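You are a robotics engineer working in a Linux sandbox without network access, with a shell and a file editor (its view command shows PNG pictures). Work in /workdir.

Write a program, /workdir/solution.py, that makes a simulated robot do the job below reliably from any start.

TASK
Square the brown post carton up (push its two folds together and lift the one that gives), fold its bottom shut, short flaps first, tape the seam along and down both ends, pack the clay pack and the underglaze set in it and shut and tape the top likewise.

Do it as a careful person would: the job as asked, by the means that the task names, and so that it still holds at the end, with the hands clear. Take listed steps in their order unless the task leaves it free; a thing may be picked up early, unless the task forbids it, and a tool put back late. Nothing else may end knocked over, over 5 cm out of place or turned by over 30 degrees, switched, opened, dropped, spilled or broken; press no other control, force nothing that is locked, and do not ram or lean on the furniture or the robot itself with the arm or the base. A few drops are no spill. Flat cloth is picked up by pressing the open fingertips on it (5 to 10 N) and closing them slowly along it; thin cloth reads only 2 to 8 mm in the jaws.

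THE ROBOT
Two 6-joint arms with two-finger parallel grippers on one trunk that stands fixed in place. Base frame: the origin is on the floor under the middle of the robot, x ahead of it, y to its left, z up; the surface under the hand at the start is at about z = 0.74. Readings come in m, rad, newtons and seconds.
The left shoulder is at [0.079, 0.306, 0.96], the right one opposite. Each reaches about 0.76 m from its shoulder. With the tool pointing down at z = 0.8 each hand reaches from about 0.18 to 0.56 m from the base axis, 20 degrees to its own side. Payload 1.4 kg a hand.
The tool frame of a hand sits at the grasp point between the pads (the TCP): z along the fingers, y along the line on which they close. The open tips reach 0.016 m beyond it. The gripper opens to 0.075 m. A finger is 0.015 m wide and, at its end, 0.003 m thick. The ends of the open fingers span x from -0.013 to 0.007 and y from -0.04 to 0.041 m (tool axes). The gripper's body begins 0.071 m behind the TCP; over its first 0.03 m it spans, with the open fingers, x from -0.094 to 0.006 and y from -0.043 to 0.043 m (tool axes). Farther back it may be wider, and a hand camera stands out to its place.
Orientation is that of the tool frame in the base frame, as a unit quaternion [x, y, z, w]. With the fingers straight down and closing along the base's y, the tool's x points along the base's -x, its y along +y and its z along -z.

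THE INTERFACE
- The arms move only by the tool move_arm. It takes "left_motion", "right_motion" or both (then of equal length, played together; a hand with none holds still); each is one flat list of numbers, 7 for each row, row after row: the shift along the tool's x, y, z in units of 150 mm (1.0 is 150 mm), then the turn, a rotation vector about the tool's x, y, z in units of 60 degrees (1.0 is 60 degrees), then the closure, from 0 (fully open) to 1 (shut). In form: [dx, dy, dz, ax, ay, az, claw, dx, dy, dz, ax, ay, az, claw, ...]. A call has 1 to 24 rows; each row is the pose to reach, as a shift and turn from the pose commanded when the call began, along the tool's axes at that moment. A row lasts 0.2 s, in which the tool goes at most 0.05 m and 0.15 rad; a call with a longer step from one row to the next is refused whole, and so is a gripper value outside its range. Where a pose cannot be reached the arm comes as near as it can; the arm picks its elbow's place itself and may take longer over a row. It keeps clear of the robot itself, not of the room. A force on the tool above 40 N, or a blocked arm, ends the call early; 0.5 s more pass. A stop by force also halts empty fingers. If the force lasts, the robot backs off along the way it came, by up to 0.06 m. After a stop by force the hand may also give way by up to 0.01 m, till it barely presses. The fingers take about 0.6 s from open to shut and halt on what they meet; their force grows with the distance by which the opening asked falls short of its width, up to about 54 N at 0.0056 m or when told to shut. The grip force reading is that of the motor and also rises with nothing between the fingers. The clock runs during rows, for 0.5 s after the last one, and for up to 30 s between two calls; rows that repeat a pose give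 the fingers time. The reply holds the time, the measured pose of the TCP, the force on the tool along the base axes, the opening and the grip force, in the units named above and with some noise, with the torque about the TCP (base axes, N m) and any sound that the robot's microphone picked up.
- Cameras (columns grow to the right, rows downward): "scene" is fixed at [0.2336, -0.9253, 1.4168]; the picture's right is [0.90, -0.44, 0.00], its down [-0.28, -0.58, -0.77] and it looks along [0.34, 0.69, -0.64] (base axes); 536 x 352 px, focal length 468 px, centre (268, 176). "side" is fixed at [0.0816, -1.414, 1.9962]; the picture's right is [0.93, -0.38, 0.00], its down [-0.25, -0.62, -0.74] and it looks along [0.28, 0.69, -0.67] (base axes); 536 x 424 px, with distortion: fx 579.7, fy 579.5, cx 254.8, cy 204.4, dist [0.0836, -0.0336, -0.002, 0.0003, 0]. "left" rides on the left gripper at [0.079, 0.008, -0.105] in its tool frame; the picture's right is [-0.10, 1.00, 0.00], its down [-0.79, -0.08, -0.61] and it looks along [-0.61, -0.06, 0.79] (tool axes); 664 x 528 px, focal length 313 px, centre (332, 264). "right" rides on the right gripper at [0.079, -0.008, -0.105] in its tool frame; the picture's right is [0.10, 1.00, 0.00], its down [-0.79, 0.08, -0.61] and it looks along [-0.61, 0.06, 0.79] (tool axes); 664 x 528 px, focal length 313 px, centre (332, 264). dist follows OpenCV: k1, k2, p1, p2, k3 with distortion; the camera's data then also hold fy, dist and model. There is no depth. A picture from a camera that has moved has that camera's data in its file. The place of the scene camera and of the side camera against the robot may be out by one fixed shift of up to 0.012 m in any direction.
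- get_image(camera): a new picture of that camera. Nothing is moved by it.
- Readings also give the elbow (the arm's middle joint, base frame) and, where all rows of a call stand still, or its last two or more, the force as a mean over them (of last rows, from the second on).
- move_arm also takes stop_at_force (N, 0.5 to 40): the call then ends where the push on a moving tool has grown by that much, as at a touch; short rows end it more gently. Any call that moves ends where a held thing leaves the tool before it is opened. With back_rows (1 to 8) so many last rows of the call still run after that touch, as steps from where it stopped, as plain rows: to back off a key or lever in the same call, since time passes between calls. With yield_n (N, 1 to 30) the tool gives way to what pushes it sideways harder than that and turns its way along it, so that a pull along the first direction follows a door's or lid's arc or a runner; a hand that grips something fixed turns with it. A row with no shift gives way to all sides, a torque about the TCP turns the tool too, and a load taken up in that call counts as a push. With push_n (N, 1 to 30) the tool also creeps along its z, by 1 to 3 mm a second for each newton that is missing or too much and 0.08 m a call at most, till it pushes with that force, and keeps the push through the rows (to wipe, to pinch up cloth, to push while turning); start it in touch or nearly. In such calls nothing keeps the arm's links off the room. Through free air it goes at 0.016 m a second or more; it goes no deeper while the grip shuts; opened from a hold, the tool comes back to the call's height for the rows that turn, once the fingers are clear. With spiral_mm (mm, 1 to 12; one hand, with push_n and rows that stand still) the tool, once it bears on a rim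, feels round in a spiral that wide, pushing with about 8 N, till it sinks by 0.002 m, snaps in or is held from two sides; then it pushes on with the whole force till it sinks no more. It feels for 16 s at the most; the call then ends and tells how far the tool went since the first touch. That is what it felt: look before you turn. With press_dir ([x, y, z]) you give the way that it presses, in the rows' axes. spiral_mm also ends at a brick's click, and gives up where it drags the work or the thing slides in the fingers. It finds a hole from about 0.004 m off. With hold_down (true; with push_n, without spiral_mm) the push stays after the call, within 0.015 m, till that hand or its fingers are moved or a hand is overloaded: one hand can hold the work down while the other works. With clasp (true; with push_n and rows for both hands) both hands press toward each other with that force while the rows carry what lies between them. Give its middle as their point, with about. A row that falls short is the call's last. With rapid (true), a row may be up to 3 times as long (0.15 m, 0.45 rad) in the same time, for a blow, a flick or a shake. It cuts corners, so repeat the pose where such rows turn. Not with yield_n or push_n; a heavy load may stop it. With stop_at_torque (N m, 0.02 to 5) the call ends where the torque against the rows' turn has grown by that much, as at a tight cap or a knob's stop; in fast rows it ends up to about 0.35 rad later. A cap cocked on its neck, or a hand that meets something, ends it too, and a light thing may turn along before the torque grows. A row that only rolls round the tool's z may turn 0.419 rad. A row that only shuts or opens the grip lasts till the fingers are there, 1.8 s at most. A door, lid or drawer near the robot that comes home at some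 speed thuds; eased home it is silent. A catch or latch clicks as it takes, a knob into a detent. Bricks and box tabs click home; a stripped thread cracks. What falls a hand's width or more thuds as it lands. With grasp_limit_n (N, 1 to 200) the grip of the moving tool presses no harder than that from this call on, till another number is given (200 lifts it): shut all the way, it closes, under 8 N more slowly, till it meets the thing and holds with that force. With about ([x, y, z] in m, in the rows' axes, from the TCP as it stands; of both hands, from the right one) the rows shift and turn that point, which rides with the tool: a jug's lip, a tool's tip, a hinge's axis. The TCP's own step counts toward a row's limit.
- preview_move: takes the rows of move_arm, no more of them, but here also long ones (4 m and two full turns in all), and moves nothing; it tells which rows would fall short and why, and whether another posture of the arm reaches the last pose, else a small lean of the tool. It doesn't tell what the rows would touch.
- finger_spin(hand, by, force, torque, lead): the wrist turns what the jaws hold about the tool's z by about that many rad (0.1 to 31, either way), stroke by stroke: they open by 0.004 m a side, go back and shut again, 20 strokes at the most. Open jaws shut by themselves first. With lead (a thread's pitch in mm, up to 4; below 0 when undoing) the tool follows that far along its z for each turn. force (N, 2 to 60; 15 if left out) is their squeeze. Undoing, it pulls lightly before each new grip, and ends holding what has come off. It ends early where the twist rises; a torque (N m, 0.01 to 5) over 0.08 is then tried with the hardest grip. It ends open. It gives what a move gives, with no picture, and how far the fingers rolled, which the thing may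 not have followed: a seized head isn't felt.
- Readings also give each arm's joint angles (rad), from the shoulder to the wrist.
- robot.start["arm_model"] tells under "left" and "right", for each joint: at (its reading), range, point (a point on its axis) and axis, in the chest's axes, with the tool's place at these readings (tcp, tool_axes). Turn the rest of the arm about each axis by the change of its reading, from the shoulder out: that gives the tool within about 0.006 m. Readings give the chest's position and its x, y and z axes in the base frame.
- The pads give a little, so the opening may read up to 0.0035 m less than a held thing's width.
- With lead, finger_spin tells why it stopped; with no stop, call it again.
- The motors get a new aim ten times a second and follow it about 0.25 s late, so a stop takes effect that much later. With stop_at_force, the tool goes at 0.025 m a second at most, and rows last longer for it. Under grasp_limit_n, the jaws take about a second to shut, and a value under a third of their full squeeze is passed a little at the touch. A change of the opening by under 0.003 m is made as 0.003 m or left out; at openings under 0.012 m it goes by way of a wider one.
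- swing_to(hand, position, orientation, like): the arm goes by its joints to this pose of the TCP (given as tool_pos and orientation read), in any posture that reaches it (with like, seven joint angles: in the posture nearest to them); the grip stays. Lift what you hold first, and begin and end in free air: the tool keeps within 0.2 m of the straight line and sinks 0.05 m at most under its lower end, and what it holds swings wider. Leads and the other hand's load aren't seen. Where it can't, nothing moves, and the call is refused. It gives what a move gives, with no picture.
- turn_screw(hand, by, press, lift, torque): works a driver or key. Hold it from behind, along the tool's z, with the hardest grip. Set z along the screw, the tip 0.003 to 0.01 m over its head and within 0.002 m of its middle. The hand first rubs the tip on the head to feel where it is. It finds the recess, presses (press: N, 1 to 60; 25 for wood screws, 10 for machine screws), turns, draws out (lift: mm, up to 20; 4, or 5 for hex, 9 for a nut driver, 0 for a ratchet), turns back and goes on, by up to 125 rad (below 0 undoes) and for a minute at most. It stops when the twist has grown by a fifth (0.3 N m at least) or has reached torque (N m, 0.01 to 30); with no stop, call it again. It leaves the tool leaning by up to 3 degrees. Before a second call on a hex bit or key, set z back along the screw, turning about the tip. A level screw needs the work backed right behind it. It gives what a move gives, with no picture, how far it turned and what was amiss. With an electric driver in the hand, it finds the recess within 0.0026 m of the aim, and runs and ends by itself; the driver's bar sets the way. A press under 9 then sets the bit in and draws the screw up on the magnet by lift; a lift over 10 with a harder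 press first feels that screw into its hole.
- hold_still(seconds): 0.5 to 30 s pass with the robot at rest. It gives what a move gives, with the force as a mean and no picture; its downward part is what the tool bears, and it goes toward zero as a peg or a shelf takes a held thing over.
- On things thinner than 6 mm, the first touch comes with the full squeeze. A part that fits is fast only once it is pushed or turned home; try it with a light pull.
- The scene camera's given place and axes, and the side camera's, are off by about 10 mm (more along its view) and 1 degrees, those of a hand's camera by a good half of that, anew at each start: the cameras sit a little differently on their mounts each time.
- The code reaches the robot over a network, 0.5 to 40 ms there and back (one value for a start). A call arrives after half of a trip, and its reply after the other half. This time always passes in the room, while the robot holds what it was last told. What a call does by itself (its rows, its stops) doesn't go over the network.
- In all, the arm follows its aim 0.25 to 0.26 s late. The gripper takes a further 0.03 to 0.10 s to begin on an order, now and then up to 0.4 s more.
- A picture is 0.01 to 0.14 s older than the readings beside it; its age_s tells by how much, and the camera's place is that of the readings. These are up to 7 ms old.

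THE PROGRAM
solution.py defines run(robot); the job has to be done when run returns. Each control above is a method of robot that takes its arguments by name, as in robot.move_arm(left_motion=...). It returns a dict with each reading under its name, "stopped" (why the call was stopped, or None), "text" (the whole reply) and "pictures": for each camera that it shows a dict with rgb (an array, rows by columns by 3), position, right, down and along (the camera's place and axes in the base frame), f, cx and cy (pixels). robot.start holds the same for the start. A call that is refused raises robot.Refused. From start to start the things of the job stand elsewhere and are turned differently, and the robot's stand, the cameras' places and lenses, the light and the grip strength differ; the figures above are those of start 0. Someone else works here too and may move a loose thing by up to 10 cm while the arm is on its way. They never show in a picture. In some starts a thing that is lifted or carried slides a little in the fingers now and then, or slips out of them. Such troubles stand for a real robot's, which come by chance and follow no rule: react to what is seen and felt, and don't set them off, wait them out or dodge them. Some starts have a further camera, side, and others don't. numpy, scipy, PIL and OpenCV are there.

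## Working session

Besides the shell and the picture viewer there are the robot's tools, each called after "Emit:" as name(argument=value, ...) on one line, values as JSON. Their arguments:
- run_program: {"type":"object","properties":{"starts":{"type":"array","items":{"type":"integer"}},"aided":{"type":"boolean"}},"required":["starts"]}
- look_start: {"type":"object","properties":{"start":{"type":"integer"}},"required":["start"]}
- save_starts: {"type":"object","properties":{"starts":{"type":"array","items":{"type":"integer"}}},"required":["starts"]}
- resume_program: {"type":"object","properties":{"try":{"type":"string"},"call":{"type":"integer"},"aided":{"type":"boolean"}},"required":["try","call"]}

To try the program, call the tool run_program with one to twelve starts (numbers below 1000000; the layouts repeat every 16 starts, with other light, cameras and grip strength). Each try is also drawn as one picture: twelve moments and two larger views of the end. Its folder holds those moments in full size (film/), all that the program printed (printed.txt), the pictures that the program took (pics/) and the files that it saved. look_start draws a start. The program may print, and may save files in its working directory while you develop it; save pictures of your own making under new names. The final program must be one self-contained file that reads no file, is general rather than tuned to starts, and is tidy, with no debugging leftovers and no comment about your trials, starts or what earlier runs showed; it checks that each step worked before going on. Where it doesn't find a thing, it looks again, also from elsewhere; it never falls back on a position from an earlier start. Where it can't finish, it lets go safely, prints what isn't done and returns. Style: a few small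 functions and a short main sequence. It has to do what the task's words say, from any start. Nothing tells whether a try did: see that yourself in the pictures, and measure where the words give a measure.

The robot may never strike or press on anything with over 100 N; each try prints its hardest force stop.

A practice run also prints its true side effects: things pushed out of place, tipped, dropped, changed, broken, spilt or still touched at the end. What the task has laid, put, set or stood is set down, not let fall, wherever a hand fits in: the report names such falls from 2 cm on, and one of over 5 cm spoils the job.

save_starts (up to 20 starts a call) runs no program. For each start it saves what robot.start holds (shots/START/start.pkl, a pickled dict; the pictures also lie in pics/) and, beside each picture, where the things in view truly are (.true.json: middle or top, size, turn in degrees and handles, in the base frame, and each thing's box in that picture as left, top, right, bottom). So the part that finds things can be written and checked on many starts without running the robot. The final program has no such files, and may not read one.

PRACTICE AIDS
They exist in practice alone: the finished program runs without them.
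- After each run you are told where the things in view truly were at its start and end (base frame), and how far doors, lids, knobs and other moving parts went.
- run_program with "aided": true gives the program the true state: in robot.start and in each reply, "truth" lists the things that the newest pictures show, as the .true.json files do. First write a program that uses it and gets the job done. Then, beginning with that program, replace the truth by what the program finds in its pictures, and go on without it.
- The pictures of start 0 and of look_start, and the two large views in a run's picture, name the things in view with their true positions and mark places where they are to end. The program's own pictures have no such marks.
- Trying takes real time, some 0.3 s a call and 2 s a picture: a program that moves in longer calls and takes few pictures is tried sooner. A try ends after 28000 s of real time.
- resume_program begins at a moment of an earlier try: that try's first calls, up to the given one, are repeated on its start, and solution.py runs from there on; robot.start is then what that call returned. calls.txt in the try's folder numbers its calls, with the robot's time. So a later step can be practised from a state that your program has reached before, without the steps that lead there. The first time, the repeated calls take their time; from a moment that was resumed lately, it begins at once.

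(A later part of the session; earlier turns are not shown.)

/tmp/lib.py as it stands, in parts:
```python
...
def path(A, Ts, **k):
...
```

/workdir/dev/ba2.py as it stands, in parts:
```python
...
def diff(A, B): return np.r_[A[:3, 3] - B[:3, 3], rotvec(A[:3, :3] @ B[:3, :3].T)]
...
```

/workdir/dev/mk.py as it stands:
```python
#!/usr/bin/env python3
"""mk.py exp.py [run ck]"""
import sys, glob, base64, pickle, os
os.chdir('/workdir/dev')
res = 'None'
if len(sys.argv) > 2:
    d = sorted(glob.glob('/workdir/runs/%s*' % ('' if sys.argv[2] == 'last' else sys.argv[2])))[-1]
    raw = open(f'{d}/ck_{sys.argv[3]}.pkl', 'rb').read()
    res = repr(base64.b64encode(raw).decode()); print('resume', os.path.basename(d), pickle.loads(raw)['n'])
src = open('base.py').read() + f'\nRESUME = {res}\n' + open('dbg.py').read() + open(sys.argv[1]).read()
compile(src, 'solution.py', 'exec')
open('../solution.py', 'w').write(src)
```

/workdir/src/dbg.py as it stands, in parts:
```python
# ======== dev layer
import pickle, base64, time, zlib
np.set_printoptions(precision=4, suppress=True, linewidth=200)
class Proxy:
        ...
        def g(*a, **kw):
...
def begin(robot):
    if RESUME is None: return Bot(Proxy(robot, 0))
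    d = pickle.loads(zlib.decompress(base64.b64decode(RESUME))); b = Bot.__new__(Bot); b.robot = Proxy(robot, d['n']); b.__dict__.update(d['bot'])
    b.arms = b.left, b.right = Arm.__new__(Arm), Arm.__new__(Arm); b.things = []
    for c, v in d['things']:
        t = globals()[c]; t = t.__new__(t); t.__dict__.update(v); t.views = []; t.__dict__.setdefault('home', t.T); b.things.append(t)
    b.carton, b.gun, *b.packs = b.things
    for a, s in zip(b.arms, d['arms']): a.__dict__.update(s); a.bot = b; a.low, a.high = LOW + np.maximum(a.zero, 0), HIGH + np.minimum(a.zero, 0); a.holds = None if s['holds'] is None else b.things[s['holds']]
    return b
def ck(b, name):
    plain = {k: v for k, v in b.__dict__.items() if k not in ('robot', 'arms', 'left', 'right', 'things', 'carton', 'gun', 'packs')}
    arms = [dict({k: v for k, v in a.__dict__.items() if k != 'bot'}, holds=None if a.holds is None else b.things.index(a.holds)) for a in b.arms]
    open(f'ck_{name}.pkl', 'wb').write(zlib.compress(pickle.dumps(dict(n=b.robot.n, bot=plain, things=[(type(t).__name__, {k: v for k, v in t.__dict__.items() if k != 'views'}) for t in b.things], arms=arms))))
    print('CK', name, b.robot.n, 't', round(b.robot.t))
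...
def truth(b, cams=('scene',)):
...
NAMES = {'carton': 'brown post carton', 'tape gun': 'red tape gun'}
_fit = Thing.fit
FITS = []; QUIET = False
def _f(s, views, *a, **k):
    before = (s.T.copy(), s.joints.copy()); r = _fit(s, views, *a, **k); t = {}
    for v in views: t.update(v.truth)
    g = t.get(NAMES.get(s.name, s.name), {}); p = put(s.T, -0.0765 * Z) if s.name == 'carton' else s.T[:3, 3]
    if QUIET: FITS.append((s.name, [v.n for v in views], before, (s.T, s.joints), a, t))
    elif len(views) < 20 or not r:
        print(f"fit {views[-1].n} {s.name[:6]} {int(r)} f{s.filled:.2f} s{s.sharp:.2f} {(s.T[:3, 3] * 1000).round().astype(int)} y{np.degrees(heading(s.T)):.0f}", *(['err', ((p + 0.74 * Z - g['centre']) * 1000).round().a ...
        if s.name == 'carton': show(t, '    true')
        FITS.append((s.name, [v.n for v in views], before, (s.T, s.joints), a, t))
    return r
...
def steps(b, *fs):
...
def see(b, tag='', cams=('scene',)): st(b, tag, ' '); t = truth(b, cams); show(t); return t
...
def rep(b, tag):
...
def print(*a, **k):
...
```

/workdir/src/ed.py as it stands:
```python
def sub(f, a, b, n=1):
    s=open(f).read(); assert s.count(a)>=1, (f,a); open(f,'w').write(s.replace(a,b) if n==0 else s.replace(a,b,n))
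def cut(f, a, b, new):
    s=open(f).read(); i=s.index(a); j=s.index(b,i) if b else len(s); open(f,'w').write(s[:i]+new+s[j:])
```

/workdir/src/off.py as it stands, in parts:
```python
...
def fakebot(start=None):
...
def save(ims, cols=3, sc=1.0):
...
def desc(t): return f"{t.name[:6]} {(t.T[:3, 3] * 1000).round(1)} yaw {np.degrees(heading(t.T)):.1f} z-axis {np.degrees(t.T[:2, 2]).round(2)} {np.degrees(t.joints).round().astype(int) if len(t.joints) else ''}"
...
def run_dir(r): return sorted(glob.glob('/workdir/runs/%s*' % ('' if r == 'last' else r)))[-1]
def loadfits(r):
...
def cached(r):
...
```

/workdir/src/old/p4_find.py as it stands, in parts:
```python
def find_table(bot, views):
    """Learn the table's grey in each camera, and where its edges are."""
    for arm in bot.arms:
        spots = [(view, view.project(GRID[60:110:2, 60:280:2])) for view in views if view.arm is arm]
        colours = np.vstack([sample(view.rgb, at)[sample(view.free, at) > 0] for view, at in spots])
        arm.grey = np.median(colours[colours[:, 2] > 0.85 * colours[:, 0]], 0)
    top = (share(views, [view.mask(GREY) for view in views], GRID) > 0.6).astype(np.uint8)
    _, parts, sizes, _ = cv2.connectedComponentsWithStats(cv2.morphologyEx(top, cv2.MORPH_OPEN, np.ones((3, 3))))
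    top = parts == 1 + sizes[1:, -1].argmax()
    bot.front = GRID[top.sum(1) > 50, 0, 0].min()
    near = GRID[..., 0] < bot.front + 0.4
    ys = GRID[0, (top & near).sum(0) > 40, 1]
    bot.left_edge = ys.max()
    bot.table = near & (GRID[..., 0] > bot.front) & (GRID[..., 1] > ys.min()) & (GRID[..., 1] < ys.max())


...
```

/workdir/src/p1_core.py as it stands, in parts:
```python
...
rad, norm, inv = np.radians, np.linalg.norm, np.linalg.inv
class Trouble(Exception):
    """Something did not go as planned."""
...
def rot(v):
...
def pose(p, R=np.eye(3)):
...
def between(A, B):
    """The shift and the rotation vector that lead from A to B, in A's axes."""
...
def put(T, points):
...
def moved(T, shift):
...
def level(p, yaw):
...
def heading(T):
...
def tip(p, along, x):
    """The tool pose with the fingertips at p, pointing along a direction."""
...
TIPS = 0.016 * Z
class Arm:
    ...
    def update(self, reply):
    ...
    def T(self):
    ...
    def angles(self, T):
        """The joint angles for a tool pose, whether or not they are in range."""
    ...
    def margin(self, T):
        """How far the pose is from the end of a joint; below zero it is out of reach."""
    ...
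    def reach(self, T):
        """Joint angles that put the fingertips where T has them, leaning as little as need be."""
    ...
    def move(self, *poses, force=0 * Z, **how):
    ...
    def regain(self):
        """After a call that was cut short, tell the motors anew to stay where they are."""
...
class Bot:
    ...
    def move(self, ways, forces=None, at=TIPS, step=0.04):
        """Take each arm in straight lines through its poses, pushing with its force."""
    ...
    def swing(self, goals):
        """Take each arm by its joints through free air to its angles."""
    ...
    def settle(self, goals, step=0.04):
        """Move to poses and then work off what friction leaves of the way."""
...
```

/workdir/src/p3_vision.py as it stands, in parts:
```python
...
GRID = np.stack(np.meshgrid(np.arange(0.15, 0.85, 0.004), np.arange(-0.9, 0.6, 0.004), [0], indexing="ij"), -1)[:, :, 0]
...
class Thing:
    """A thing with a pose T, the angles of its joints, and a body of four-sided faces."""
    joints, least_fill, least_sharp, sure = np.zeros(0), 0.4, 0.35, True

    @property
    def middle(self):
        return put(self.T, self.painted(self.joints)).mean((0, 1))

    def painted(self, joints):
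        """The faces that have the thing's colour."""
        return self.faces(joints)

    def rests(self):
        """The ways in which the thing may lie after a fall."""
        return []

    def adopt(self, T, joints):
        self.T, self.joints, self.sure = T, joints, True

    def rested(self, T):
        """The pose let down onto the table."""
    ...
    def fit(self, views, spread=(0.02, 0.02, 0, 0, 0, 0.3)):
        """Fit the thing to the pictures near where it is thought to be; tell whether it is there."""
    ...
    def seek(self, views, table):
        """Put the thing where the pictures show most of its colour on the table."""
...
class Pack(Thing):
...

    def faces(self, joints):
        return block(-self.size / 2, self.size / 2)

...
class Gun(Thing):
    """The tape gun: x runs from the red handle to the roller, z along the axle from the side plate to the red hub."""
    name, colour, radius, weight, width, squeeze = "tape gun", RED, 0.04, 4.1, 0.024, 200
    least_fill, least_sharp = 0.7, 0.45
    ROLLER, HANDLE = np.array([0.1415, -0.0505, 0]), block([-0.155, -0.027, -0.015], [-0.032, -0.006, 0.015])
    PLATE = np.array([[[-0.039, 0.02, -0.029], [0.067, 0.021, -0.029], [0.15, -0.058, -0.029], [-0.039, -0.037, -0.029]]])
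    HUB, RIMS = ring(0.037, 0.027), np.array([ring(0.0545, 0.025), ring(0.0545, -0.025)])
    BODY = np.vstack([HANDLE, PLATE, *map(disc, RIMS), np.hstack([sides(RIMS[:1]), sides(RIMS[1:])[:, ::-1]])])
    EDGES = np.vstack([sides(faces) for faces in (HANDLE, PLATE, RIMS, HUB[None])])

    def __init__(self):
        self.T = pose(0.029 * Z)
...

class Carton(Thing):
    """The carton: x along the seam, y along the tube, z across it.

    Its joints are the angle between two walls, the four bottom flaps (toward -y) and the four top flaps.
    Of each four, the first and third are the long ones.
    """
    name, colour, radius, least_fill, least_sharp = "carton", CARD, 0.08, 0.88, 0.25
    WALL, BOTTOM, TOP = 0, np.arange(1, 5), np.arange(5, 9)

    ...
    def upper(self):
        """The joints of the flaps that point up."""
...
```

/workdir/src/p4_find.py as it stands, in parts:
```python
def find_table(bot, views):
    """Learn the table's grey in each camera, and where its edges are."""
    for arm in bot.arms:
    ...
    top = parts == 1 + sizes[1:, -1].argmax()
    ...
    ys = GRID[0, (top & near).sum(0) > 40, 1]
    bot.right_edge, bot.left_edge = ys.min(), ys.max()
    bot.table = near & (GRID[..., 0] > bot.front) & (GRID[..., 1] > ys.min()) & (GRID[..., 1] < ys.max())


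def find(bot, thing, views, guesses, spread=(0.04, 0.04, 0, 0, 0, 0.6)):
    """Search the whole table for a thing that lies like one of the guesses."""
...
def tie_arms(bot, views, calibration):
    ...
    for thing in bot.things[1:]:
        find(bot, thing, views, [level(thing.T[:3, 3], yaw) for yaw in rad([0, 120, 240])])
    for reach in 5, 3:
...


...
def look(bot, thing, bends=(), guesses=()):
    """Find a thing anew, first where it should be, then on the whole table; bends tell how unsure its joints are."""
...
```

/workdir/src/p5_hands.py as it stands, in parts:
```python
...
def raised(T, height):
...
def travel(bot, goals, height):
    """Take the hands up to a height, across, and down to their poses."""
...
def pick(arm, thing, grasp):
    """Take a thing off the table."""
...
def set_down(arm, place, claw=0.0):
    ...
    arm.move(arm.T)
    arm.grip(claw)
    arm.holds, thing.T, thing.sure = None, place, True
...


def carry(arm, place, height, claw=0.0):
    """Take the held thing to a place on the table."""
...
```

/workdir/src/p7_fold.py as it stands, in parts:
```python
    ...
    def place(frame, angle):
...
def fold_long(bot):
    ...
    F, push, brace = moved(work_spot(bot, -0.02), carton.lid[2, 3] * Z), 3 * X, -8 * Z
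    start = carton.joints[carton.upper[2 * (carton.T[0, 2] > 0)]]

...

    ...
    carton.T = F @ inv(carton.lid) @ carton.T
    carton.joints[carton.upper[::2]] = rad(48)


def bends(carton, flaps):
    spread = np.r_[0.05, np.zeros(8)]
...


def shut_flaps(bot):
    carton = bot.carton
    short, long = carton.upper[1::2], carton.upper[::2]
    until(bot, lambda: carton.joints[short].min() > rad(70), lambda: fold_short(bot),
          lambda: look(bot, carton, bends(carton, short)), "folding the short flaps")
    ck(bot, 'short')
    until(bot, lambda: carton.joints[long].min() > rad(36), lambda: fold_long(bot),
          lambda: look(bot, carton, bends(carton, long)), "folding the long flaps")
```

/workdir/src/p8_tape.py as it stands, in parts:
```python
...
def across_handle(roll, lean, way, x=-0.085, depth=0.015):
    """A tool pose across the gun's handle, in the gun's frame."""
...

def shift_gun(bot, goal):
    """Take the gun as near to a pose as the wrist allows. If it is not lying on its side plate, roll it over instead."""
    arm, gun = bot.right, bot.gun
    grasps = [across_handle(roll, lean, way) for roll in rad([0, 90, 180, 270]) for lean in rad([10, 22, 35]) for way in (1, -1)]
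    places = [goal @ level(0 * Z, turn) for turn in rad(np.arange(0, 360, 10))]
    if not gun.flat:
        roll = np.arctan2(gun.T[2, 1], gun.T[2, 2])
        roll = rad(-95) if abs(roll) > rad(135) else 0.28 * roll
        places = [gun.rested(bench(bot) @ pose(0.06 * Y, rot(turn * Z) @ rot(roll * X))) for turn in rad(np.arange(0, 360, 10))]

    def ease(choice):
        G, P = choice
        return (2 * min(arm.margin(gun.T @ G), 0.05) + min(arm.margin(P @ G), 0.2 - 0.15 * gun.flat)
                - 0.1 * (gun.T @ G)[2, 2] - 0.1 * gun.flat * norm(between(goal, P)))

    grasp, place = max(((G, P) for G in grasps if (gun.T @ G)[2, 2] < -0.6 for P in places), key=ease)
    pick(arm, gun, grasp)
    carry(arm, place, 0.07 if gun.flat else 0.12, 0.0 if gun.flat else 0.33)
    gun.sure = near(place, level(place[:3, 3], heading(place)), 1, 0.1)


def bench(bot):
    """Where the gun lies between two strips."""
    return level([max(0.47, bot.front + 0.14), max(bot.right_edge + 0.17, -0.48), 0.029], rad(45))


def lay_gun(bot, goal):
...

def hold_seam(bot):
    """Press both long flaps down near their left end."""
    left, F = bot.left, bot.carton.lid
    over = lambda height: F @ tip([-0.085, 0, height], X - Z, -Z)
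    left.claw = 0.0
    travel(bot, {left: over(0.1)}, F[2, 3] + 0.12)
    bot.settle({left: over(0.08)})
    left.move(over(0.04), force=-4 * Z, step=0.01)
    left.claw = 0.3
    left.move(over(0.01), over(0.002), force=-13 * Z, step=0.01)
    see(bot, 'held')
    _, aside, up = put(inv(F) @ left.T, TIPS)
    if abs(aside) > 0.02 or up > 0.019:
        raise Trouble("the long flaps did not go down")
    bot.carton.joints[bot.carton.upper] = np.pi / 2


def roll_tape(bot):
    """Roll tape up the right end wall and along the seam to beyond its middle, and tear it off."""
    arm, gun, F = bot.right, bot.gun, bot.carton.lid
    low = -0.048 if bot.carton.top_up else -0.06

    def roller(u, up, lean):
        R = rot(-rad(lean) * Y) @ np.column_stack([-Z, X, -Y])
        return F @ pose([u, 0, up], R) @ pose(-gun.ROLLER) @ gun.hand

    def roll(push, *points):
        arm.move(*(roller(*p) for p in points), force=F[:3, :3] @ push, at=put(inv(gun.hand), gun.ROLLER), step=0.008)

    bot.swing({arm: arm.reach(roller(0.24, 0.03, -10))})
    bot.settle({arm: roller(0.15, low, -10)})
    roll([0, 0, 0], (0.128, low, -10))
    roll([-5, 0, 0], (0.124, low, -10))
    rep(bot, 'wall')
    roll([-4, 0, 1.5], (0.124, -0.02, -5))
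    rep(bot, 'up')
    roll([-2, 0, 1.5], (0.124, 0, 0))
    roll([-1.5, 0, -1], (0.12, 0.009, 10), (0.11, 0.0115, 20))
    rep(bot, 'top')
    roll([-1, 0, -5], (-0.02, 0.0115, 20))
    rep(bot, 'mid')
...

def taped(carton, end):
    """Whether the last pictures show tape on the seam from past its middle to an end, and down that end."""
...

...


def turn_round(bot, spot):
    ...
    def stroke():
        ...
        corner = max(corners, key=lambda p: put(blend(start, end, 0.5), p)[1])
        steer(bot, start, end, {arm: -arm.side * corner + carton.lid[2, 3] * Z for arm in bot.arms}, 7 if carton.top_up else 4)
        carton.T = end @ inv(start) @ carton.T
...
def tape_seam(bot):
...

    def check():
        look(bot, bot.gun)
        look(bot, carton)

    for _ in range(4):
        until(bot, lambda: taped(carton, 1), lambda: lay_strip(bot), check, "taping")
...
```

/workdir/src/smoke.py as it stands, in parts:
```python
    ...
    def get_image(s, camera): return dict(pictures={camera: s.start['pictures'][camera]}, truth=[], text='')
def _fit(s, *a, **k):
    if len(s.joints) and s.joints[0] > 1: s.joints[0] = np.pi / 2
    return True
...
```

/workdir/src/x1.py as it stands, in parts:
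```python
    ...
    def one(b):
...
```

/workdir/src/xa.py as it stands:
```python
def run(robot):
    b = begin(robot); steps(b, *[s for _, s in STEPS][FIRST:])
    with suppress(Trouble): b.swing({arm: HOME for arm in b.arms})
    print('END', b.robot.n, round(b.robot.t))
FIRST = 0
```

View /workdir/v/a.png

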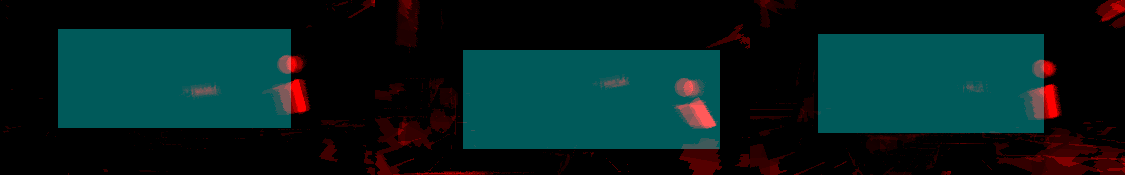

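```bash
cd /workdir/src; cat > e.py <<'E'
from ed import *
sub('p4_find.py',"bot.right_edge, bot.left_edge = ys.min(), ys.max()","bot.left_edge = ys.max()")
sub('p4_find.py',"(GRID[..., 1] > ys.min())","(GRID[..., 1] > ys.min() - 0.15)")
sub('p4_find.py',"find(bot, thing, views, [level(thing.T[:3, 3], yaw) for yaw in rad([0, 120, 240])])","find(bot, thing, views, [level(thing.T[:3, 3], yaw) for yaw in rad([0, 30, 120, 240])])")
sub('p8_tape.py',"max(bot.right_edge + 0.17, -0.48)","max(bot.gun.home[1, 3] - 0.05, -0.48)")
cut('p8_tape.py','def hold_seam','def taped','''def hold_seam(bot):
    """Press both long flaps down near their left end."""
    left, carton, F = bot.left, bot.carton, bot.carton.lid
    slit = 0.038 * np.diff(np.sin(carton.joints[carton.long_flaps]))[0]

    def over(height):
        return F @ tip([-0.085, -slit * min(height / 0.05, 1), height], [0.82, 0, -0.57], -Z)

    left.claw = 0.0
    travel(bot, {left: over(0.1)}, F[2, 3] + 0.12)
    bot.settle({left: over(0.08)})
    left.move(over(0.04), force=-4 * Z, step=0.01)
    left.claw = 0.3
    left.move(over(0.01), over(0.002), force=-13 * Z, step=0.01)
    see(bot, 'held')
    _, aside, up = put(inv(F) @ left.T, TIPS)
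    if abs(aside) > 0.02 or up > 0.019:
        raise Trouble("the long flaps did not go down")


def roll_tape(bot):
    """Roll tape up the right end wall and along the seam to beyond its middle, and tear it off."""
    arm, gun, F = bot.right, bot.gun, bot.carton.lid
    low = -0.048 if bot.carton.top_up else -0.06

    def roller(u, up, lean):
        R = rot(-rad(lean) * Y) @ np.column_stack([-Z, X, -Y])
        return F @ pose([u, 0, up], R) @ pose(-gun.ROLLER) @ gun.hand

    def roll(push, *points):
        arm.move(*(roller(*p) for p in points), force=F[:3, :3] @ push, at=put(inv(gun.hand), gun.ROLLER), step=0.008)

    aside = roller(0.22, 0.07 - F[2, 3], -10)
    bot.swing({arm: arm.reach(aside)})
    bot.settle({arm: roller(0.15, low, -10)})
    roll([0, 0, 0], (0.128, low, -10))
    roll([-5, 0, 0], (0.124, low, -10))
    rep(bot, 'wall')
    roll([-4, 0, 1.5], (0.124, -0.02, -5))
    roll([-2, 0, 1.5], (0.124, 0, 0))
    roll([-1.5, 0, -1], (0.12, 0.009, 10), (0.11, 0.0115, 20))
    rep(bot, 'top')
    roll([-1, 0, -5], (-0.02, 0.0115, 13))
    rep(bot, 'mid')
    roll([0, 0, 0], (-0.02, 0.06, 13), (-0.01, 0.13, 10))
    rep(bot, 'torn')
    arm.move(roller(0.22, 0.08, 0), aside)


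def lay_strip(bot):
    arm, gun, carton = bot.right, bot.gun, bot.carton
    shut_flaps(bot)
    lay_gun(bot, bench(bot))
    hold_seam(bot)
    pick(arm, gun, across_handle(0, rad(20), 1, -0.0645, 0.02))
    arm.move(raised(arm.T, 0.09))
    roll_tape(bot)
    carton.joints[carton.upper] = np.pi / 2
    carry(arm, gun.T, 0.09)
    bot.left.move(moved(bot.left.T, 0.03 * Z), moved(bot.left.T, 0.12 * Z), step=0.015)


''')
sub('p8_tape.py','''    def check():
        look(bot, bot.gun)
        look(bot, carton)

''','''    def check():
        look(bot, carton, bends(carton.long_flaps))

''')
sub('p8_tape.py','7 if carton.top_up','6 if carton.top_up')
sub('p3_vision.py','''    def faces(self, joints):
        slant''','''    @property
    def long_flaps(self):
        """Of these, the near and the far long one."""
        return self.upper[[0, 2] if self.T[0, 2] > 0 else [2, 0]]

    def faces(self, joints):
        slant''')
sub('p7_fold.py','carton.joints[carton.upper[2 * (carton.T[0, 2] > 0)]]','carton.joints[carton.long_flaps[1]]')
sub('p7_fold.py','carton.joints[carton.upper[::2]] = rad(48)','carton.joints[carton.long_flaps] = rad(46)')
sub('p7_fold.py','def bends(carton, flaps):','def bends(flaps):\n    """How unsure the carton\'s joints are when these flaps have been moved."""')
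sub('p7_fold.py','bends(carton, short)','bends(short)')
sub('p7_fold.py','bends(carton, long)','bends(long)')
sub('p7_fold.py','carton.upper[1::2], carton.upper[::2]','carton.upper[1::2], carton.long_flaps')
E
python3 e.py
cat > o_9.py <<'E'
from off import *
for r in (0,1,2,3,5,6):
    b,V=cached(f'059_start{r}'); g=Gun(); b.table[:,:]|=np.roll(b.table,-37,1)
    for yaw in (0,30):
        g.T=level(0.029*Z,rad(yaw)); g.seek(V,b.table); p=g.middle; ok=g.fit(V,(0.04,0.04,0,0,0,0.6)); print(r,yaw,p.round(3),ok,round(g.filled,2),round(g.sharp,2),desc(g))
# swing heights
R=b.right; g=Gun(); hand=across_handle(0,rad(20),1,-0.0645,0.02)
for x,y,cx in ((0.47,-0.48,0.45),(0.51,-0.446,0.47)):
    A=R.reach(raised(level([x,y,0.029],rad(45))@hand,0.09)); F=level([cx,-0.02,0.107],-np.pi/2)
    B=R.reach(F@pose([0.22,0,-0.037],rot(rad(10)*Y)@np.column_stack([-Z,X,-Y]))@pose(-g.ROLLER)@hand)
    print(np.degrees(A).round(),np.degrees(B).round())
    for t in np.linspace(0,1,7):
        P=put(R.place(A+t*(B-A))@inv(hand),g.BODY).reshape(-1,3); print('  ',P.min(0).round(2),P.max(0).round(2))
for h in (0.107,0.183):
    F=level([0.46,-0.02,h],-np.pi/2); print(np.degrees(b.left.angles(F@tip([-0.085,0,0],[0.82,0,-0.57],-Z))).round())
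E
python3 o_9.py
```

```text
0 0 [ 0.446 -0.62   0.041] True 0.82 0.7 tape g [ 535.1 -612.5   29. ] yaw 9.9 z-axis [0. 0.] 
0 30 [ 0.446 -0.62   0.041] True 0.83 0.69 tape g [ 535.  -612.5   29. ] yaw 9.9 z-axis [0. 0.] 
1 0 [ 0.462 -0.58   0.041] True 0.84 0.69 tape g [ 548.2 -559.5   29. ] yaw 15.7 z-axis [0. 0.] 
1 30 [ 0.462 -0.58   0.041] True 0.84 0.66 tape g [ 547.4 -559.7   29. ] yaw 15.9 z-axis [0. 0.] 
2 0 [ 0.394 -0.696  0.041] True 0.79 0.79 tape g [ 464.5 -656.9   29. ] yaw 33.1 z-axis [0. 0.] 
2 30 [ 0.394 -0.696  0.041] True 0.79 0.8 tape g [ 464.5 -656.9   29. ] yaw 33.1 z-axis [0. 0.] 
3 0 [ 0.442 -0.588  0.041] True 0.85 0.78 tape g [ 528.9 -577.4   29. ] yaw 11.1 z-axis [0. 0.] 
3 30 [ 0.442 -0.588  0.041] True 0.85 0.78 tape g [ 528.5 -577.5   29. ] yaw 11.1 z-axis [0. 0.] 
5 0 [ 0.382 -0.504  0.041] True 0.85 0.81 tape g [ 469.  -496.6   29. ] yaw 7.2 z-axis [0. 0.] 
5 30 [ 0.382 -0.504  0.041] True 0.85 0.81 tape g [ 469.  -496.7   29. ] yaw 7.2 z-axis [0. 0.] 
6 0 [ 0.43  -0.476  0.041] True 0.85 0.72 tape g [ 511.5 -451.4   29. ] yaw 19.5 z-axis [0. 0.] 
6 30 [ 0.43  -0.476  0.041] True 0.85 0.72 tape g [ 511.6 -451.4   29. ] yaw 19.5 z-axis [0. 0.] 
[-46.  43.  83.  55.  70.  89.] [ -6. -16. 138. -12.  81.   7.]
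   [ 0.36 -0.61  0.08] [ 0.62 -0.4   0.14]
   [ 0.4  -0.58  0.08] [ 0.59 -0.33  0.16]
   [ 0.4  -0.54  0.08] [ 0.55 -0.26  0.21]
   [ 0.39 -0.5   0.07] [ 0.51 -0.22  0.25]
   [ 0.39 -0.45  0.07] [ 0.5  -0.21  0.29]
   [ 0.4  -0.39  0.06] [ 0.49 -0.21  0.33]
   [ 0.42 -0.37  0.06] [ 0.48 -0.23  0.36]
[-39.  44.  81.  53.  70.  96.] [ -6. -11. 135. -13.  81.   7.]
   [ 0.4  -0.57  0.08] [ 0.66 -0.36  0.14]
   [ 0.44 -0.55  0.09] [ 0.63 -0.29  0.16]
   [ 0.43 -0.52  0.08] [ 0.58 -0.23  0.2 ]
   [ 0.41 -0.48  0.07] [ 0.53 -0.2   0.25]
   [ 0.41 -0.44  0.07] [ 0.52 -0.19  0.29]
   [ 0.42 -0.39  0.06] [ 0.51 -0.21  0.33]
   [ 0.44 -0.37  0.06] [ 0.5  -0.23  0.36]
[ 15.  34.  99.  26.  38. -64.]
[ 15.  28.  90.  41.  38. -64.]
```

```bash
cd /workdir/src; cat > e.py <<'E'
from ed import *
sub('p3_vision.py','least_fill, least_sharp = 0.7, 0.45','least_fill, least_sharp = 0.65, 0.45')
sub('dbg.py',"    open(f'ck_{name}.pkl', 'wb')","    if os.path.exists(f'ck_{name}.pkl'): name += f'_{b.robot.n}'\n    open(f'ck_{name}.pkl', 'wb')")
sub('dbg.py','import pickle,','import os, pickle,')
sub('dbg.py',"    elif len(views) < 20 or not r:","    elif r or not SEARCH:")
sub('dbg.py',"FITS = []; QUIET = False","""FITS = []; QUIET = False; SEARCH = False
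_find = find
def find(bot, thing, views, *a):
    global QUIET
    QUIET = True; n = len(FITS)
    try: _find(bot, thing, views, *a)
    finally: QUIET = False; del FITS[n + (len(views) < 12):]
    t = {}
    for v in views: t.update(v.truth)
    g = t.get(NAMES.get(thing.name, thing.name), {})
    print('found', len(views), thing.name, (thing.T[:3, 3] * 1000).round(), 'y', np.degrees(heading(thing.T)).round(), 'up', thing.T[2, :3].round(2), 'true', g.get('centre'), g.get('yaw'), g.get('tilt'))""")
sub('dbg.py',"t.__dict__.setdefault('home', t.T);","t.__dict__.pop('width', 0); t.__dict__.setdefault('home', t.T);")
sub('smoke.py',"def _fit(s, *a, **k):","def _fit(s, *a, **k):\n    s.filled = s.sharp = 1")
E
python3 e.py; tail -3 ../runs/059_start6/calls.txt | cut -c1-100; tail -2 ../runs/059_start5/calls.txt | cut -c1-100;  tail -2 ../runs/059_start5/log.txt
cat > x2.py <<'E'
def run(robot):
    b = begin(robot)
    for a in b.arms: a.update(robot.start); a.claw = 0.0; a.regain()
    b.gun.sure = False
    if TURNED: b.carton.T = level([0.452, -0.022, 0], np.pi) @ pose([0, 0, 0.127], b.carton.T[:3, :3]); b.carton.T = level([0.452, -0.022, 0], rad(89) - heading(b.carton.T)) @ pose([0, 0, 0.127], b.carton.T[:3, :3])
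    def one(b): look(b, b.carton, bends(b.carton.long_flaps)); lay_gun(b, bench(b))
    steps(b, one, tape_seam, tidy_gun); print('END', b.robot.n)
TURNED = True
E
python3 mk.py xa.py && LAY=0 python3 smoke.py 2>&1 | tail -4;  python3 mk.py x2.py 059_start6 strip00
```

```text
477 723.8 s get_image
478 723.8 s get_image
479 727.4 s move_arm
390 623.6 s get_image
391 627.4 s move_arm
FAILED tape_seam taping did not work
END 391 627
END 556 996
smoke ok 996
resume 059_start6 322
```

Emit:
resume_program(try="059_start6", call=479, aided=true)

```text
start 6: the program ran to its end; ended at 818 s after 48 calls; force stops 0; side effects: none; picture: runs/062_start6/film.png
truly, at the start (base frame, m): brown post carton middle [0.502, -0.086, 0.742], turned -76.0 degrees; clay pack middle [0.5, 0.28, 0.757], turned -119.0 degrees; brown post carton inside top [0.458, -0.097, 0.818], turned -76.0 degrees; underglaze set middle [0.577, 0.129, 0.758], turned 162.0 degrees; red tape gun middle [0.508, -0.452, 0.769], turned 18.0 degrees; brown post carton right bottom flap middle [0.464, -0.287, 0.744], turned to -0.0 degrees (shut 90.0, open 0.0); brown post carton back bottom flap middle [0.452, -0.254, 0.751], turned to 0.0 degrees (shut 90.0, open 0.0); brown post carton right wall middle [0.547, -0.266, 0.744], turned to 2.0 degrees (shut 90.0, open 0.0); brown post carton back wall middle [0.538, -0.232, 0.751], turned to 178.0 degrees (shut 90.0, open 0.0)
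truly, at the end (base frame, m): brown post carton middle [0.532, -0.002, 0.866], turned 88.0 degrees; clay pack middle [0.363, 0.357, 0.757], turned 180.0 degrees; brown post carton inside top [0.455, 0.001, 0.911], turned 88.0 degrees; underglaze set middle [0.504, 0.359, 0.758], turned 180.0 degrees; brown post carton back bottom flap middle [0.417, 0.007, 0.917], turned to 90.3 degrees (shut 90.0, open 0.0); brown post carton right bottom flap middle [0.457, 0.077, 0.913], turned to 90.0 degrees (shut 90.0, open 0.0); brown post carton back wall middle [0.378, 0.008, 0.866], turned to 91.7 degrees (shut 90.0, open 0.0); red tape gun middle [0.342, -0.439, 0.827], turned 80.0 degrees; brown post carton right wall middle [0.46, 0.115, 0.866], turned to 88.3 degrees (shut 90.0, open 0.0); brown post carton front bottom flap middle [0.494, -0.001, 0.917], turned to 90.0 degrees (shut 90.0, open 0.0); brown post carton left bottom flap middle [0.453, -0.07, 0.913], turned to 90.0 degrees (shut 90.0, open 0.0); brown post carton back top flap middle [0.379, 0.008, 0.778], turned to 0.2 degrees (shut 90.0, open 0.0); brown post carton right top flap middle [0.46, 0.115, 0.782], turned to -0.0 degrees (shut 90.0, open 0.0); brown post carton left wall middle [0.45, -0.109, 0.866], turned to 88.3 degrees (shut 90.0, open 0.0)
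truly, parts that move: brown post carton right bottom flap turns from 90 (shut) to 0 (open) degrees: -0 at the start, -0 to 144.3 on the way, 90 at the end; brown post carton back bottom flap turns from 90 (shut) to 0 (open) degrees: 0 at the start, -10.5 to 90.3 on the way, 90.3 at the end; brown post carton right wall turns from 90 (shut) to 0 (open) degrees: 2 at the start, 2 to 133.3 on the way, 88.3 at the end; brown post carton back wall turns from 90 (shut) to 0 (open) degrees: 178 at the start, 46.7 to 178 on the way, 91.7 at the end; brown post carton left bottom flap turns from 90 (shut) to 0 (open) degrees: 0 at the start, -0.2 to 142.8 on the way, 90 at the end; brown post carton front bottom flap turns from 90 (shut) to 0 (open) degrees: 0 at the start, -0.8 to 90.3 on the way, 90 at the end; brown post carton left wall turns from 90 (shut) to 0 (open) degrees: 2 at the start, 2 to 133.3 on the way, 88.3 at the end; brown post carton left top flap turns from 90 (shut) to 0 (open) degrees: 0 at the start, 0 to 0 on the way, -0 at the end
FAILED one the tape gun was not found
END 370
```

```bash
cd /workdir; cat runs/062*/log.txt | cut -c1-170
```

```text
fit 327 carton 1 f0.97 s0.71 [453 -23 127] y89 err [-3  0  1] y 89.0 [88 91 90 92 90  0  0  0  0]
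    true bb=90 fb=90 lb=90 rb=90 lw=88 | [0.533, -0.024, 0.866] y89 t90 
found 3 tape gun [ 391. -398.   25.] y 105.0 up [ 0.  0. -1.] true [0.391, -0.402, 0.767] 107.0 176
fit 337 tape g 1 f0.78 s0.56 [ 388 -403   24] y107 err [-3 -1 -3] y 107.0 
FAILED one the tape gun was not found
END 370
```

```bash
cd /workdir; ls runs/062*/pics | grep png | tail -12 | tr '\n' ' '; tail -36 runs/062*/calls.txt | tr '\n' ';' | cut -c1-900; python3 dev/mon.py 062 'film/*@6:' 3 0.75
```

```text
536_right.png 538_right.png 542_right.png 563_right.png 565_right.png 567_right.png 570_left.png 571_right.png 573_left.png 574_right.png 576_left.png 577_right.png 492 760.2 s move_arm;493 761.7 s move_arm;494 761.7 s get_image;495 762.9 s move_arm;496 763.6 s move_arm;497 764.4 s move_arm;498 765.1 s move_arm;499 766.2 s move_arm;500 768.3 s move_arm;501 769.5 s move_arm;502 770.4 s move_arm;503 775.8 s move_arm;504 777.9 s move_arm;505 778.6 s move_arm;506 779.5 s move_arm;507 780.3 s move_arm;508 781.9 s move_arm;509 782.6 s move_arm;510 784.5 s move_arm;511 785.8 s move_arm;512 787.0 s move_arm;513 792.0 s move_arm;514 792.0 s get_image;515 794.0 s move_arm;516 794.0 s get_image;517 796.0 s move_arm;518 796.0 s get_image;519 812.6 s move_arm;520 812.6 s get_image;521 812.6 s get_image;522 815.1 s move_arm;523 815.1 s get_image;524 815.1 s get_image;525 818.1 s move_arm;526 818.1 s get_image;527 818.2 s get_image;
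/workdir/runs/062_start6 6 (600, 1440, 3)
```

View /workdir/v/a.png

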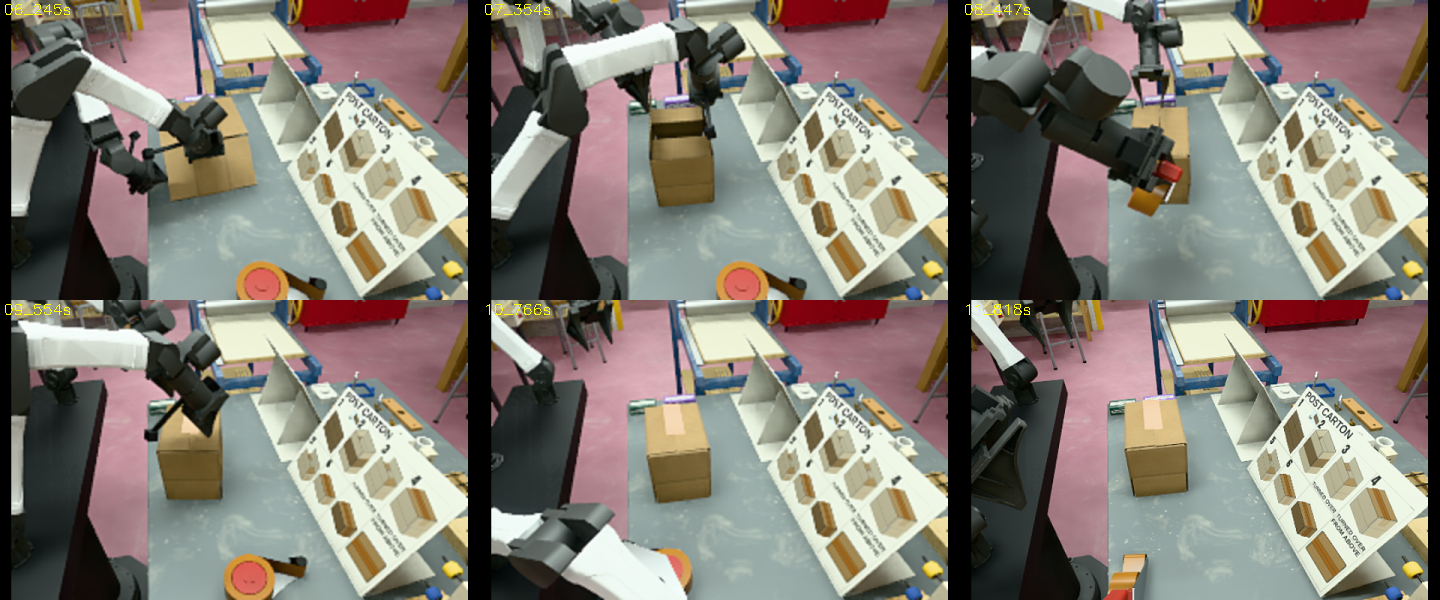

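```bash
cd /workdir/src; cat > o_9.py <<'E'
from off import *
import json
d=run_dir('062')
ims=[cv2.imread(f'{d}/pics/{n}_right.png')[...,::-1] for n in (542,563,565,567)]
save(ims,4,0.55)
V,F=loadfits('062'); print([(n,v.truth.get('red tape gun')) for n,v in V.items()][-1])
b=fakebot(); gun=b.gun=Gun(); gun.home=level([.508,-.452,.029],rad(18)); b.front=0.302; gun.T=level([.388,-.403,.025],rad(107))@pose(0*Z,rot(np.pi*X))
import off
off.pick=lambda arm,g,G:(print('G',G.round(2),np.degrees(arm.angles(g.T@G)).round()),setattr(g,'hand',G))
off.carry=lambda arm,P,*a:print('P',P.round(3),'\n',(P@gun.hand).round(3),np.degrees(arm.angles(P@gun.hand)).round())
shift_gun(b,bench(b))
E
python3 o_9.py
```

```text
(290, 1460, 3)
(370, {'name': 'red tape gun', 'centre': [0.342, -0.439, 0.827], 'size': [0.307, 0.125, 0.058], 'yaw': 80.0, 'tilt': 90, 'foot_top_z': [0.671, 0.983], 'handles': [[0.333, -0.488, 0.908]]})
G [[ 0.93  0.    0.37 -0.09]
 [-0.    1.    0.   -0.02]
 [-0.37 -0.    0.93  0.  ]
 [ 0.    0.    0.    1.  ]] [-38.  66.  60.  73.  78.  33.]
P [[-0.574 -0.071  0.816  0.428]
 [-0.819  0.05  -0.571 -0.438]
 [ 0.    -0.996 -0.087  0.065]
 [ 0.     0.     0.     1.   ]] 
 [[-0.838 -0.071  0.542  0.481]
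 [-0.545  0.05  -0.837 -0.364]
 [ 0.033 -0.996 -0.081  0.081]
 [ 0.     0.     0.     1.   ]] [ 15.  59. 120. -74. 162. -78.]
```

View /workdir/v/a.png

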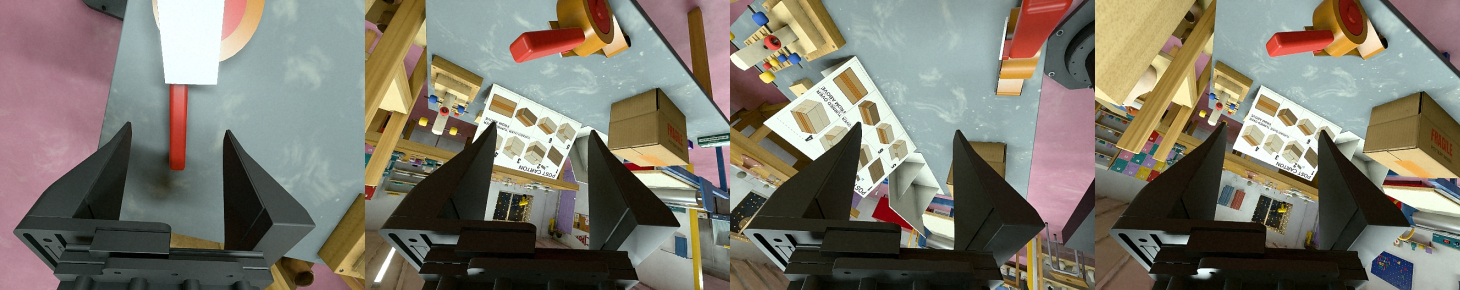

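```bash
cd /workdir/src; cat > e.py <<'E'
from ed import *
cut('p3_vision.py','''    def rests(self):
        return [self.rested(pose(0 * Z, rot(yaw''','class Carton','''    def lain(self, roll, slope, yaws):
        """Poses on the table, rolled about the handle and with the roller sloping up."""
        return [self.rested(pose(0 * Z, rot(rad(yaw) * Z) @ rot(-rad(slope) * Y) @ rot(rad(roll) * X))) for yaw in yaws]

    def rests(self):
        return [T for lie in ((0, 0), (180, 0), (90, 7), (-90, 21), (-90, -48)) for T in self.lain(*lie, range(0, 360, 45))]


''')
cut('p8_tape.py','def shift_gun','def bench','''def shift_gun(bot, goal):
    """Take the gun as near to a pose as the wrist allows. If it is not lying on its side plate, roll it that way."""
    arm, gun, yaws = bot.right, bot.gun, range(0, 360, 10)
    grasps = [across_handle(roll, lean, way) for roll in rad([0, 90, 180, 270]) for lean in rad([10, 22, 35]) for way in (1, -1)]
    if gun.flat:
        places = [goal @ level(0 * Z, rad(yaw)) for yaw in yaws]
    else:
        lies = gun.lain(-90, -48, yaws) + gun.lain(180, 0, [55]) if gun.T[2, 2] < -0.7 else gun.lain(25 * np.sign(gun.T[2, 1]), 0, yaws)
        places = [moved(T, bench(bot)[:3, 3] * [1, 1, 0] + [0.03, 0.04, 0]) for T in lies]

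    def ease(choice):
        G, P = choice
        fitting = -0.1 * norm(between(goal, P)) if gun.flat else 0.2 * (P @ G)[:2, 2] @ [0.8, 0.6]
        return 2 * min(arm.margin(gun.T @ G), 0.05) + min(arm.margin(P @ G), 0.08) - 0.1 * (gun.T @ G)[2, 2] + fitting

    grasp, place = max(((G, P) for G in grasps if (gun.T @ G)[2, 2] < -0.6 for P in places), key=ease)
    pick(arm, gun, grasp)
    see(bot, 'gun')
    carry(arm, place, *((0.07, 0.0) if gun.flat else (0.2, 0.33)))
    gun.sure = place[2, 2] > 0.99


''')
E
python3 e.py
cat > o_9.py <<'E'
from off import *
import off
off.see=lambda *a:0
b=fakebot(); gun=b.gun=Gun(); gun.home=level([.508,-.452,.029],rad(18)); b.front=0.302
def pk(arm,g,G): g.hand=G; g.q=arm.reach(raised(g.T@G,0.2)); print(' pick %4.0f'%np.degrees(arm.margin(g.T@G)),end='')
def ca(arm,P,h,c):
    q=arm.reach(raised(moved(P@gun.hand,0.05*Z),h)); pts=np.vstack([put(arm.place(gun.q+t*(q-gun.q))@inv(gun.hand),gun.BODY).reshape(-1,3) for t in np.linspace(0,1,11)])
    print(' place %4.0f'%np.degrees(arm.margin(P@gun.hand)),np.degrees(arm.angles(P@gun.hand)).round().astype(int),'up',P[2,:3].round(1),'y %.0f'%np.degrees(heading(P)),'minz %.2f maxy %.2f maxx %.2f'%(pts[:,2].min(),pts[:,1].max(),pts[:,0].max()))
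off.pick,off.carry=pk,ca
for lie in ((0, 0), (180, 0), (90, 7), (-90, 21), (-90, -48)):
    for yaw in (0,90,180,270):
        gun.T=moved(gun.lain(*lie,[yaw])[0],[0.45,-0.4,0]); print(lie,yaw,end=''); shift_gun(b,bench(b))
E
python3 o_9.py
```

```text
(0, 0) 0 pick   51 place   36 [-33  49  83  46  80 -78] up [0. 0. 1.] y 45 minz 0.06 maxy -0.34 maxx 0.63
(0, 0) 90 pick   22 place   24 [-45  49  87  44  80  90] up [0. 0. 1.] y 45 minz 0.06 maxy -0.25 maxx 0.62
(0, 0) 180 pick  -14 place   24 [-45  49  87  44  80  90] up [0. 0. 1.] y 45 minz 0.06 maxy -0.24 maxx 0.62
(0, 0) 270 pick   33 place   24 [-45  49  87  44  80  90] up [0. 0. 1.] y 45 minz 0.06 maxy -0.22 maxx 0.62
(180, 0) 0 pick   48 place    5 [-39  43 117 -24  10  92] up [-0.7 -0.7  0. ] y -40 minz 0.05 maxy -0.30 maxx 0.65
(180, 0) 90 pick   29 place   19 [-33  23 144 -59  25 -59] up [-0.7 -0.7  0. ] y -50 minz -0.05 maxy -0.25 maxx 0.57
(180, 0) 180 pick  -14 place   19 [-33  23 144 -59  25 -59] up [-0.7 -0.7  0. ] y -50 minz -0.01 maxy -0.34 maxx 0.64
(180, 0) 270 pick   33 place   19 [-33  23 144 -59  25 -59] up [-0.7 -0.7  0. ] y -50 minz -0.00 maxy -0.24 maxx 0.58
(90, 7) 0 pick   42 place    5 [ -36   49  125  -50   49 -109] up [0.  0.4 0.9] y 90 minz 0.14 maxy -0.28 maxx 0.63
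(90, 7) 90 pick   21 place   20 [-40  77  50  34  26  26] up [0.  0.4 0.9] y 120 minz 0.16 maxy -0.24 maxx 0.60
(90, 7) 180 pick  -14 place   20 [-40  77  50  34  26  26] up [0.  0.4 0.9] y 120 minz 0.05 maxy -0.28 maxx 0.62
(90, 7) 270 pick   36 place   20 [-40  77  50  34  26  26] up [0.  0.4 0.9] y 120 minz 0.01 maxy -0.25 maxx 0.61
(-90, 21) 0 pick   28 place   21 [-39  42 122  -8  27  22] up [ 0.  -0.4  0.9] y -40 minz 0.15 maxy -0.33 maxx 0.59
(-90, 21) 90 pick   -1 place    8 [  4  45 146 -76 104 -88] up [ 0.  -0.4  0.9] y -90 minz -0.02 maxy -0.24 maxx 0.57
(-90, 21) 180 pick  -22 place    8 [  4  45 146 -76 104 -88] up [ 0.  -0.4  0.9] y -90 minz 0.06 maxy -0.29 maxx 0.63
(-90, 21) 270 pick   18 place   21 [-39  42 122  -8  27  22] up [ 0.  -0.4  0.9] y -40 minz 0.05 maxy -0.25 maxx 0.60
(-90, -48) 0 pick    2 place   18 [-45  42 128 -21  24  19] up [ 0.  -0.4  0.9] y -20 minz 0.04 maxy -0.36 maxx 0.65
(-90, -48) 90 pick   13 place   18 [-45  42 128 -21  24  19] up [ 0.  -0.4  0.9] y -20 minz 0.04 maxy -0.26 maxx 0.68
(-90, -48) 180 pick   64 place    8 [  4  45 146 -76 104 -88] up [ 0.  -0.4  0.9] y -90 minz 0.03 maxy -0.29 maxx 0.57
(-90, -48) 270 pick   15 place   18 [-45  42 128 -21  24  19] up [ 0.  -0.4  0.9] y -20 minz 0.03 maxy -0.30 maxx 0.62
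```

```bash
cd /workdir/src; sed -i 's/rad(\[10, 22, 35\])/rad([0, 20, 35])/; s/else (0.2, 0.33)/else (0.28, 0.33)/' p8_tape.py; sed -i 's/^    arm.grip(claw)$/    see(bot, "rest"); arm.grip(claw)/' p5_hands.py; python3 o_9.py | cut -c1-130 | awk 'NR>4' | awk '{print $1,$2,$3,$5,$7,$(NF-4),$(NF-2)}' | tr '\n' ';'; python3 mk.py x2.py 059_start6 strip00
```

```text
(180, 0) 0 37 15 0.11 -0.31;(180, 0) 90 19 19 0.01 -0.25;(180, 0) 180 -3 -2 0.04 -0.34;(180, 0) 270 37 19 0.05 -0.25;(90, 7) 0 32 8 0.19 -0.29;(90, 7) 90 31 22 0.19 -0.24;(90, 7) 180 -14 22 0.10 -0.29;(90, 7) 270 31 22 0.07 -0.25;(-90, 21) 0 39 22 0.17 -0.31;(-90, 21) 90 14 6 0.07 -0.25;(-90, 21) 180 -15 6 0.11 -0.29;(-90, 21) 270 23 22 0.12 -0.24;(-90, -48) 0 2 18 0.06 -0.36;(-90, -48) 90 13 18 0.05 -0.26;(-90, -48) 180 52 6 0.05 -0.29;(-90, -48) 270 15 18 0.05 -0.30;resume 059_start6 322
```

Emit:
resume_program(try="059_start6", call=479, aided=true)

```text
start 6: the program ran to its end; ended at 1397 s after 278 calls; force stops 0; side effects: none; picture: runs/063_start6/film.png
truly, at the start (base frame, m): brown post carton middle [0.502, -0.086, 0.742], turned -76.0 degrees; clay pack middle [0.5, 0.28, 0.757], turned -119.0 degrees; brown post carton inside top [0.458, -0.097, 0.818], turned -76.0 degrees; underglaze set middle [0.577, 0.129, 0.758], turned 162.0 degrees; red tape gun middle [0.508, -0.452, 0.769], turned 18.0 degrees; brown post carton right bottom flap middle [0.464, -0.287, 0.744], turned to -0.0 degrees (shut 90.0, open 0.0); brown post carton back bottom flap middle [0.452, -0.254, 0.751], turned to 0.0 degrees (shut 90.0, open 0.0); brown post carton right wall middle [0.547, -0.266, 0.744], turned to 2.0 degrees (shut 90.0, open 0.0); brown post carton back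 wall middle [0.538, -0.232, 0.751], turned to 178.0 degrees (shut 90.0, open 0.0)
truly, at the end (base frame, m): brown post carton middle [0.533, -0.024, 0.866], turned 89.0 degrees; clay pack middle [0.363, 0.357, 0.757], turned 180.0 degrees; brown post carton inside top [0.457, -0.023, 0.911], turned 89.0 degrees; underglaze set middle [0.504, 0.359, 0.758], turned 180.0 degrees; brown post carton right bottom flap middle [0.457, 0.053, 0.913], turned to 90.0 degrees (shut 90.0, open 0.0); brown post carton back bottom flap middle [0.418, -0.018, 0.917], turned to 90.3 degrees (shut 90.0, open 0.0); brown post carton back wall middle [0.38, -0.017, 0.866], turned to 91.7 degrees (shut 90.0, open 0.0); brown post carton right wall middle [0.458, 0.091, 0.866], turned to 88.3 degrees (shut 90.0, open 0.0); brown post carton front bottom flap middle [0.495, -0.023, 0.917], turned to 90.0 degrees (shut 90.0, open 0.0); brown post carton left bottom flap middle [0.456, -0.094, 0.913], turned to 90.0 degrees (shut 90.0, open 0.0); brown post carton right top flap middle [0.458, 0.091, 0.782], turned to -0.0 degrees (shut 90.0, open 0.0); brown post carton back top flap middle [0.38, -0.017, 0.778], turned to 0.2 degrees (shut 90.0, open 0.0); red tape gun middle [0.506, -0.438, 0.827], turned -37.0 degrees; brown post carton left wall middle [0.455, -0.132, 0.866], turned to 88.3 degrees (shut 90.0, open 0.0)
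truly, parts that move: brown post carton right bottom flap turns from 90 (shut) to 0 (open) degrees: -0 at the start, -0 to 90 on the way, 90 at the end; brown post carton back bottom flap turns from 90 (shut) to 0 (open) degrees: 0 at the start, 0 to 90.3 on the way, 90.3 at the end; brown post carton right wall turns from 90 (shut) to 0 (open) degrees: 2 at the start, 2 to 88.3 on the way, 88.3 at the end; brown post carton back wall turns from 90 (shut) to 0 (open) degrees: 178 at the start, 91.7 to 178 on the way, 91.7 at the end; brown post carton left bottom flap turns from 90 (shut) to 0 (open) degrees: 90 at the start, 90 to 90 on the way, 90 at the end; brown post carton left wall turns from 90 (shut) to 0 (open) degrees: 88.3 at the start, 88.3 to 88.3 on the way, 88.3 at the end; brown post carton front bottom flap turns from 90 (shut) to 0 (open) degrees: 90 at the start, 90 to 90 on the way, 90 at the end; brown post carton right top flap turns from 90 (shut) to 0 (open) degrees: -0 at the start, -0 to -0 on the way, -0 at the end
laying the tape gun in its place: the tape gun is not in the fingers
laying the tape gun in its place: the tape gun is not in the fingers
laying the tape gun in its place: the tape gun is not in the fingers
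laying the tape gun in its place: the tape gun is not in the fingers
laying the tape gun in its place: the tape gun is not in the fingers
laying the tape gun in its place: the tape gun is not in the fingers
laying the tape gun in its place: the tape gun is not in the fingers
FAILED one laying the tape gun in its place did not work
END 600
```

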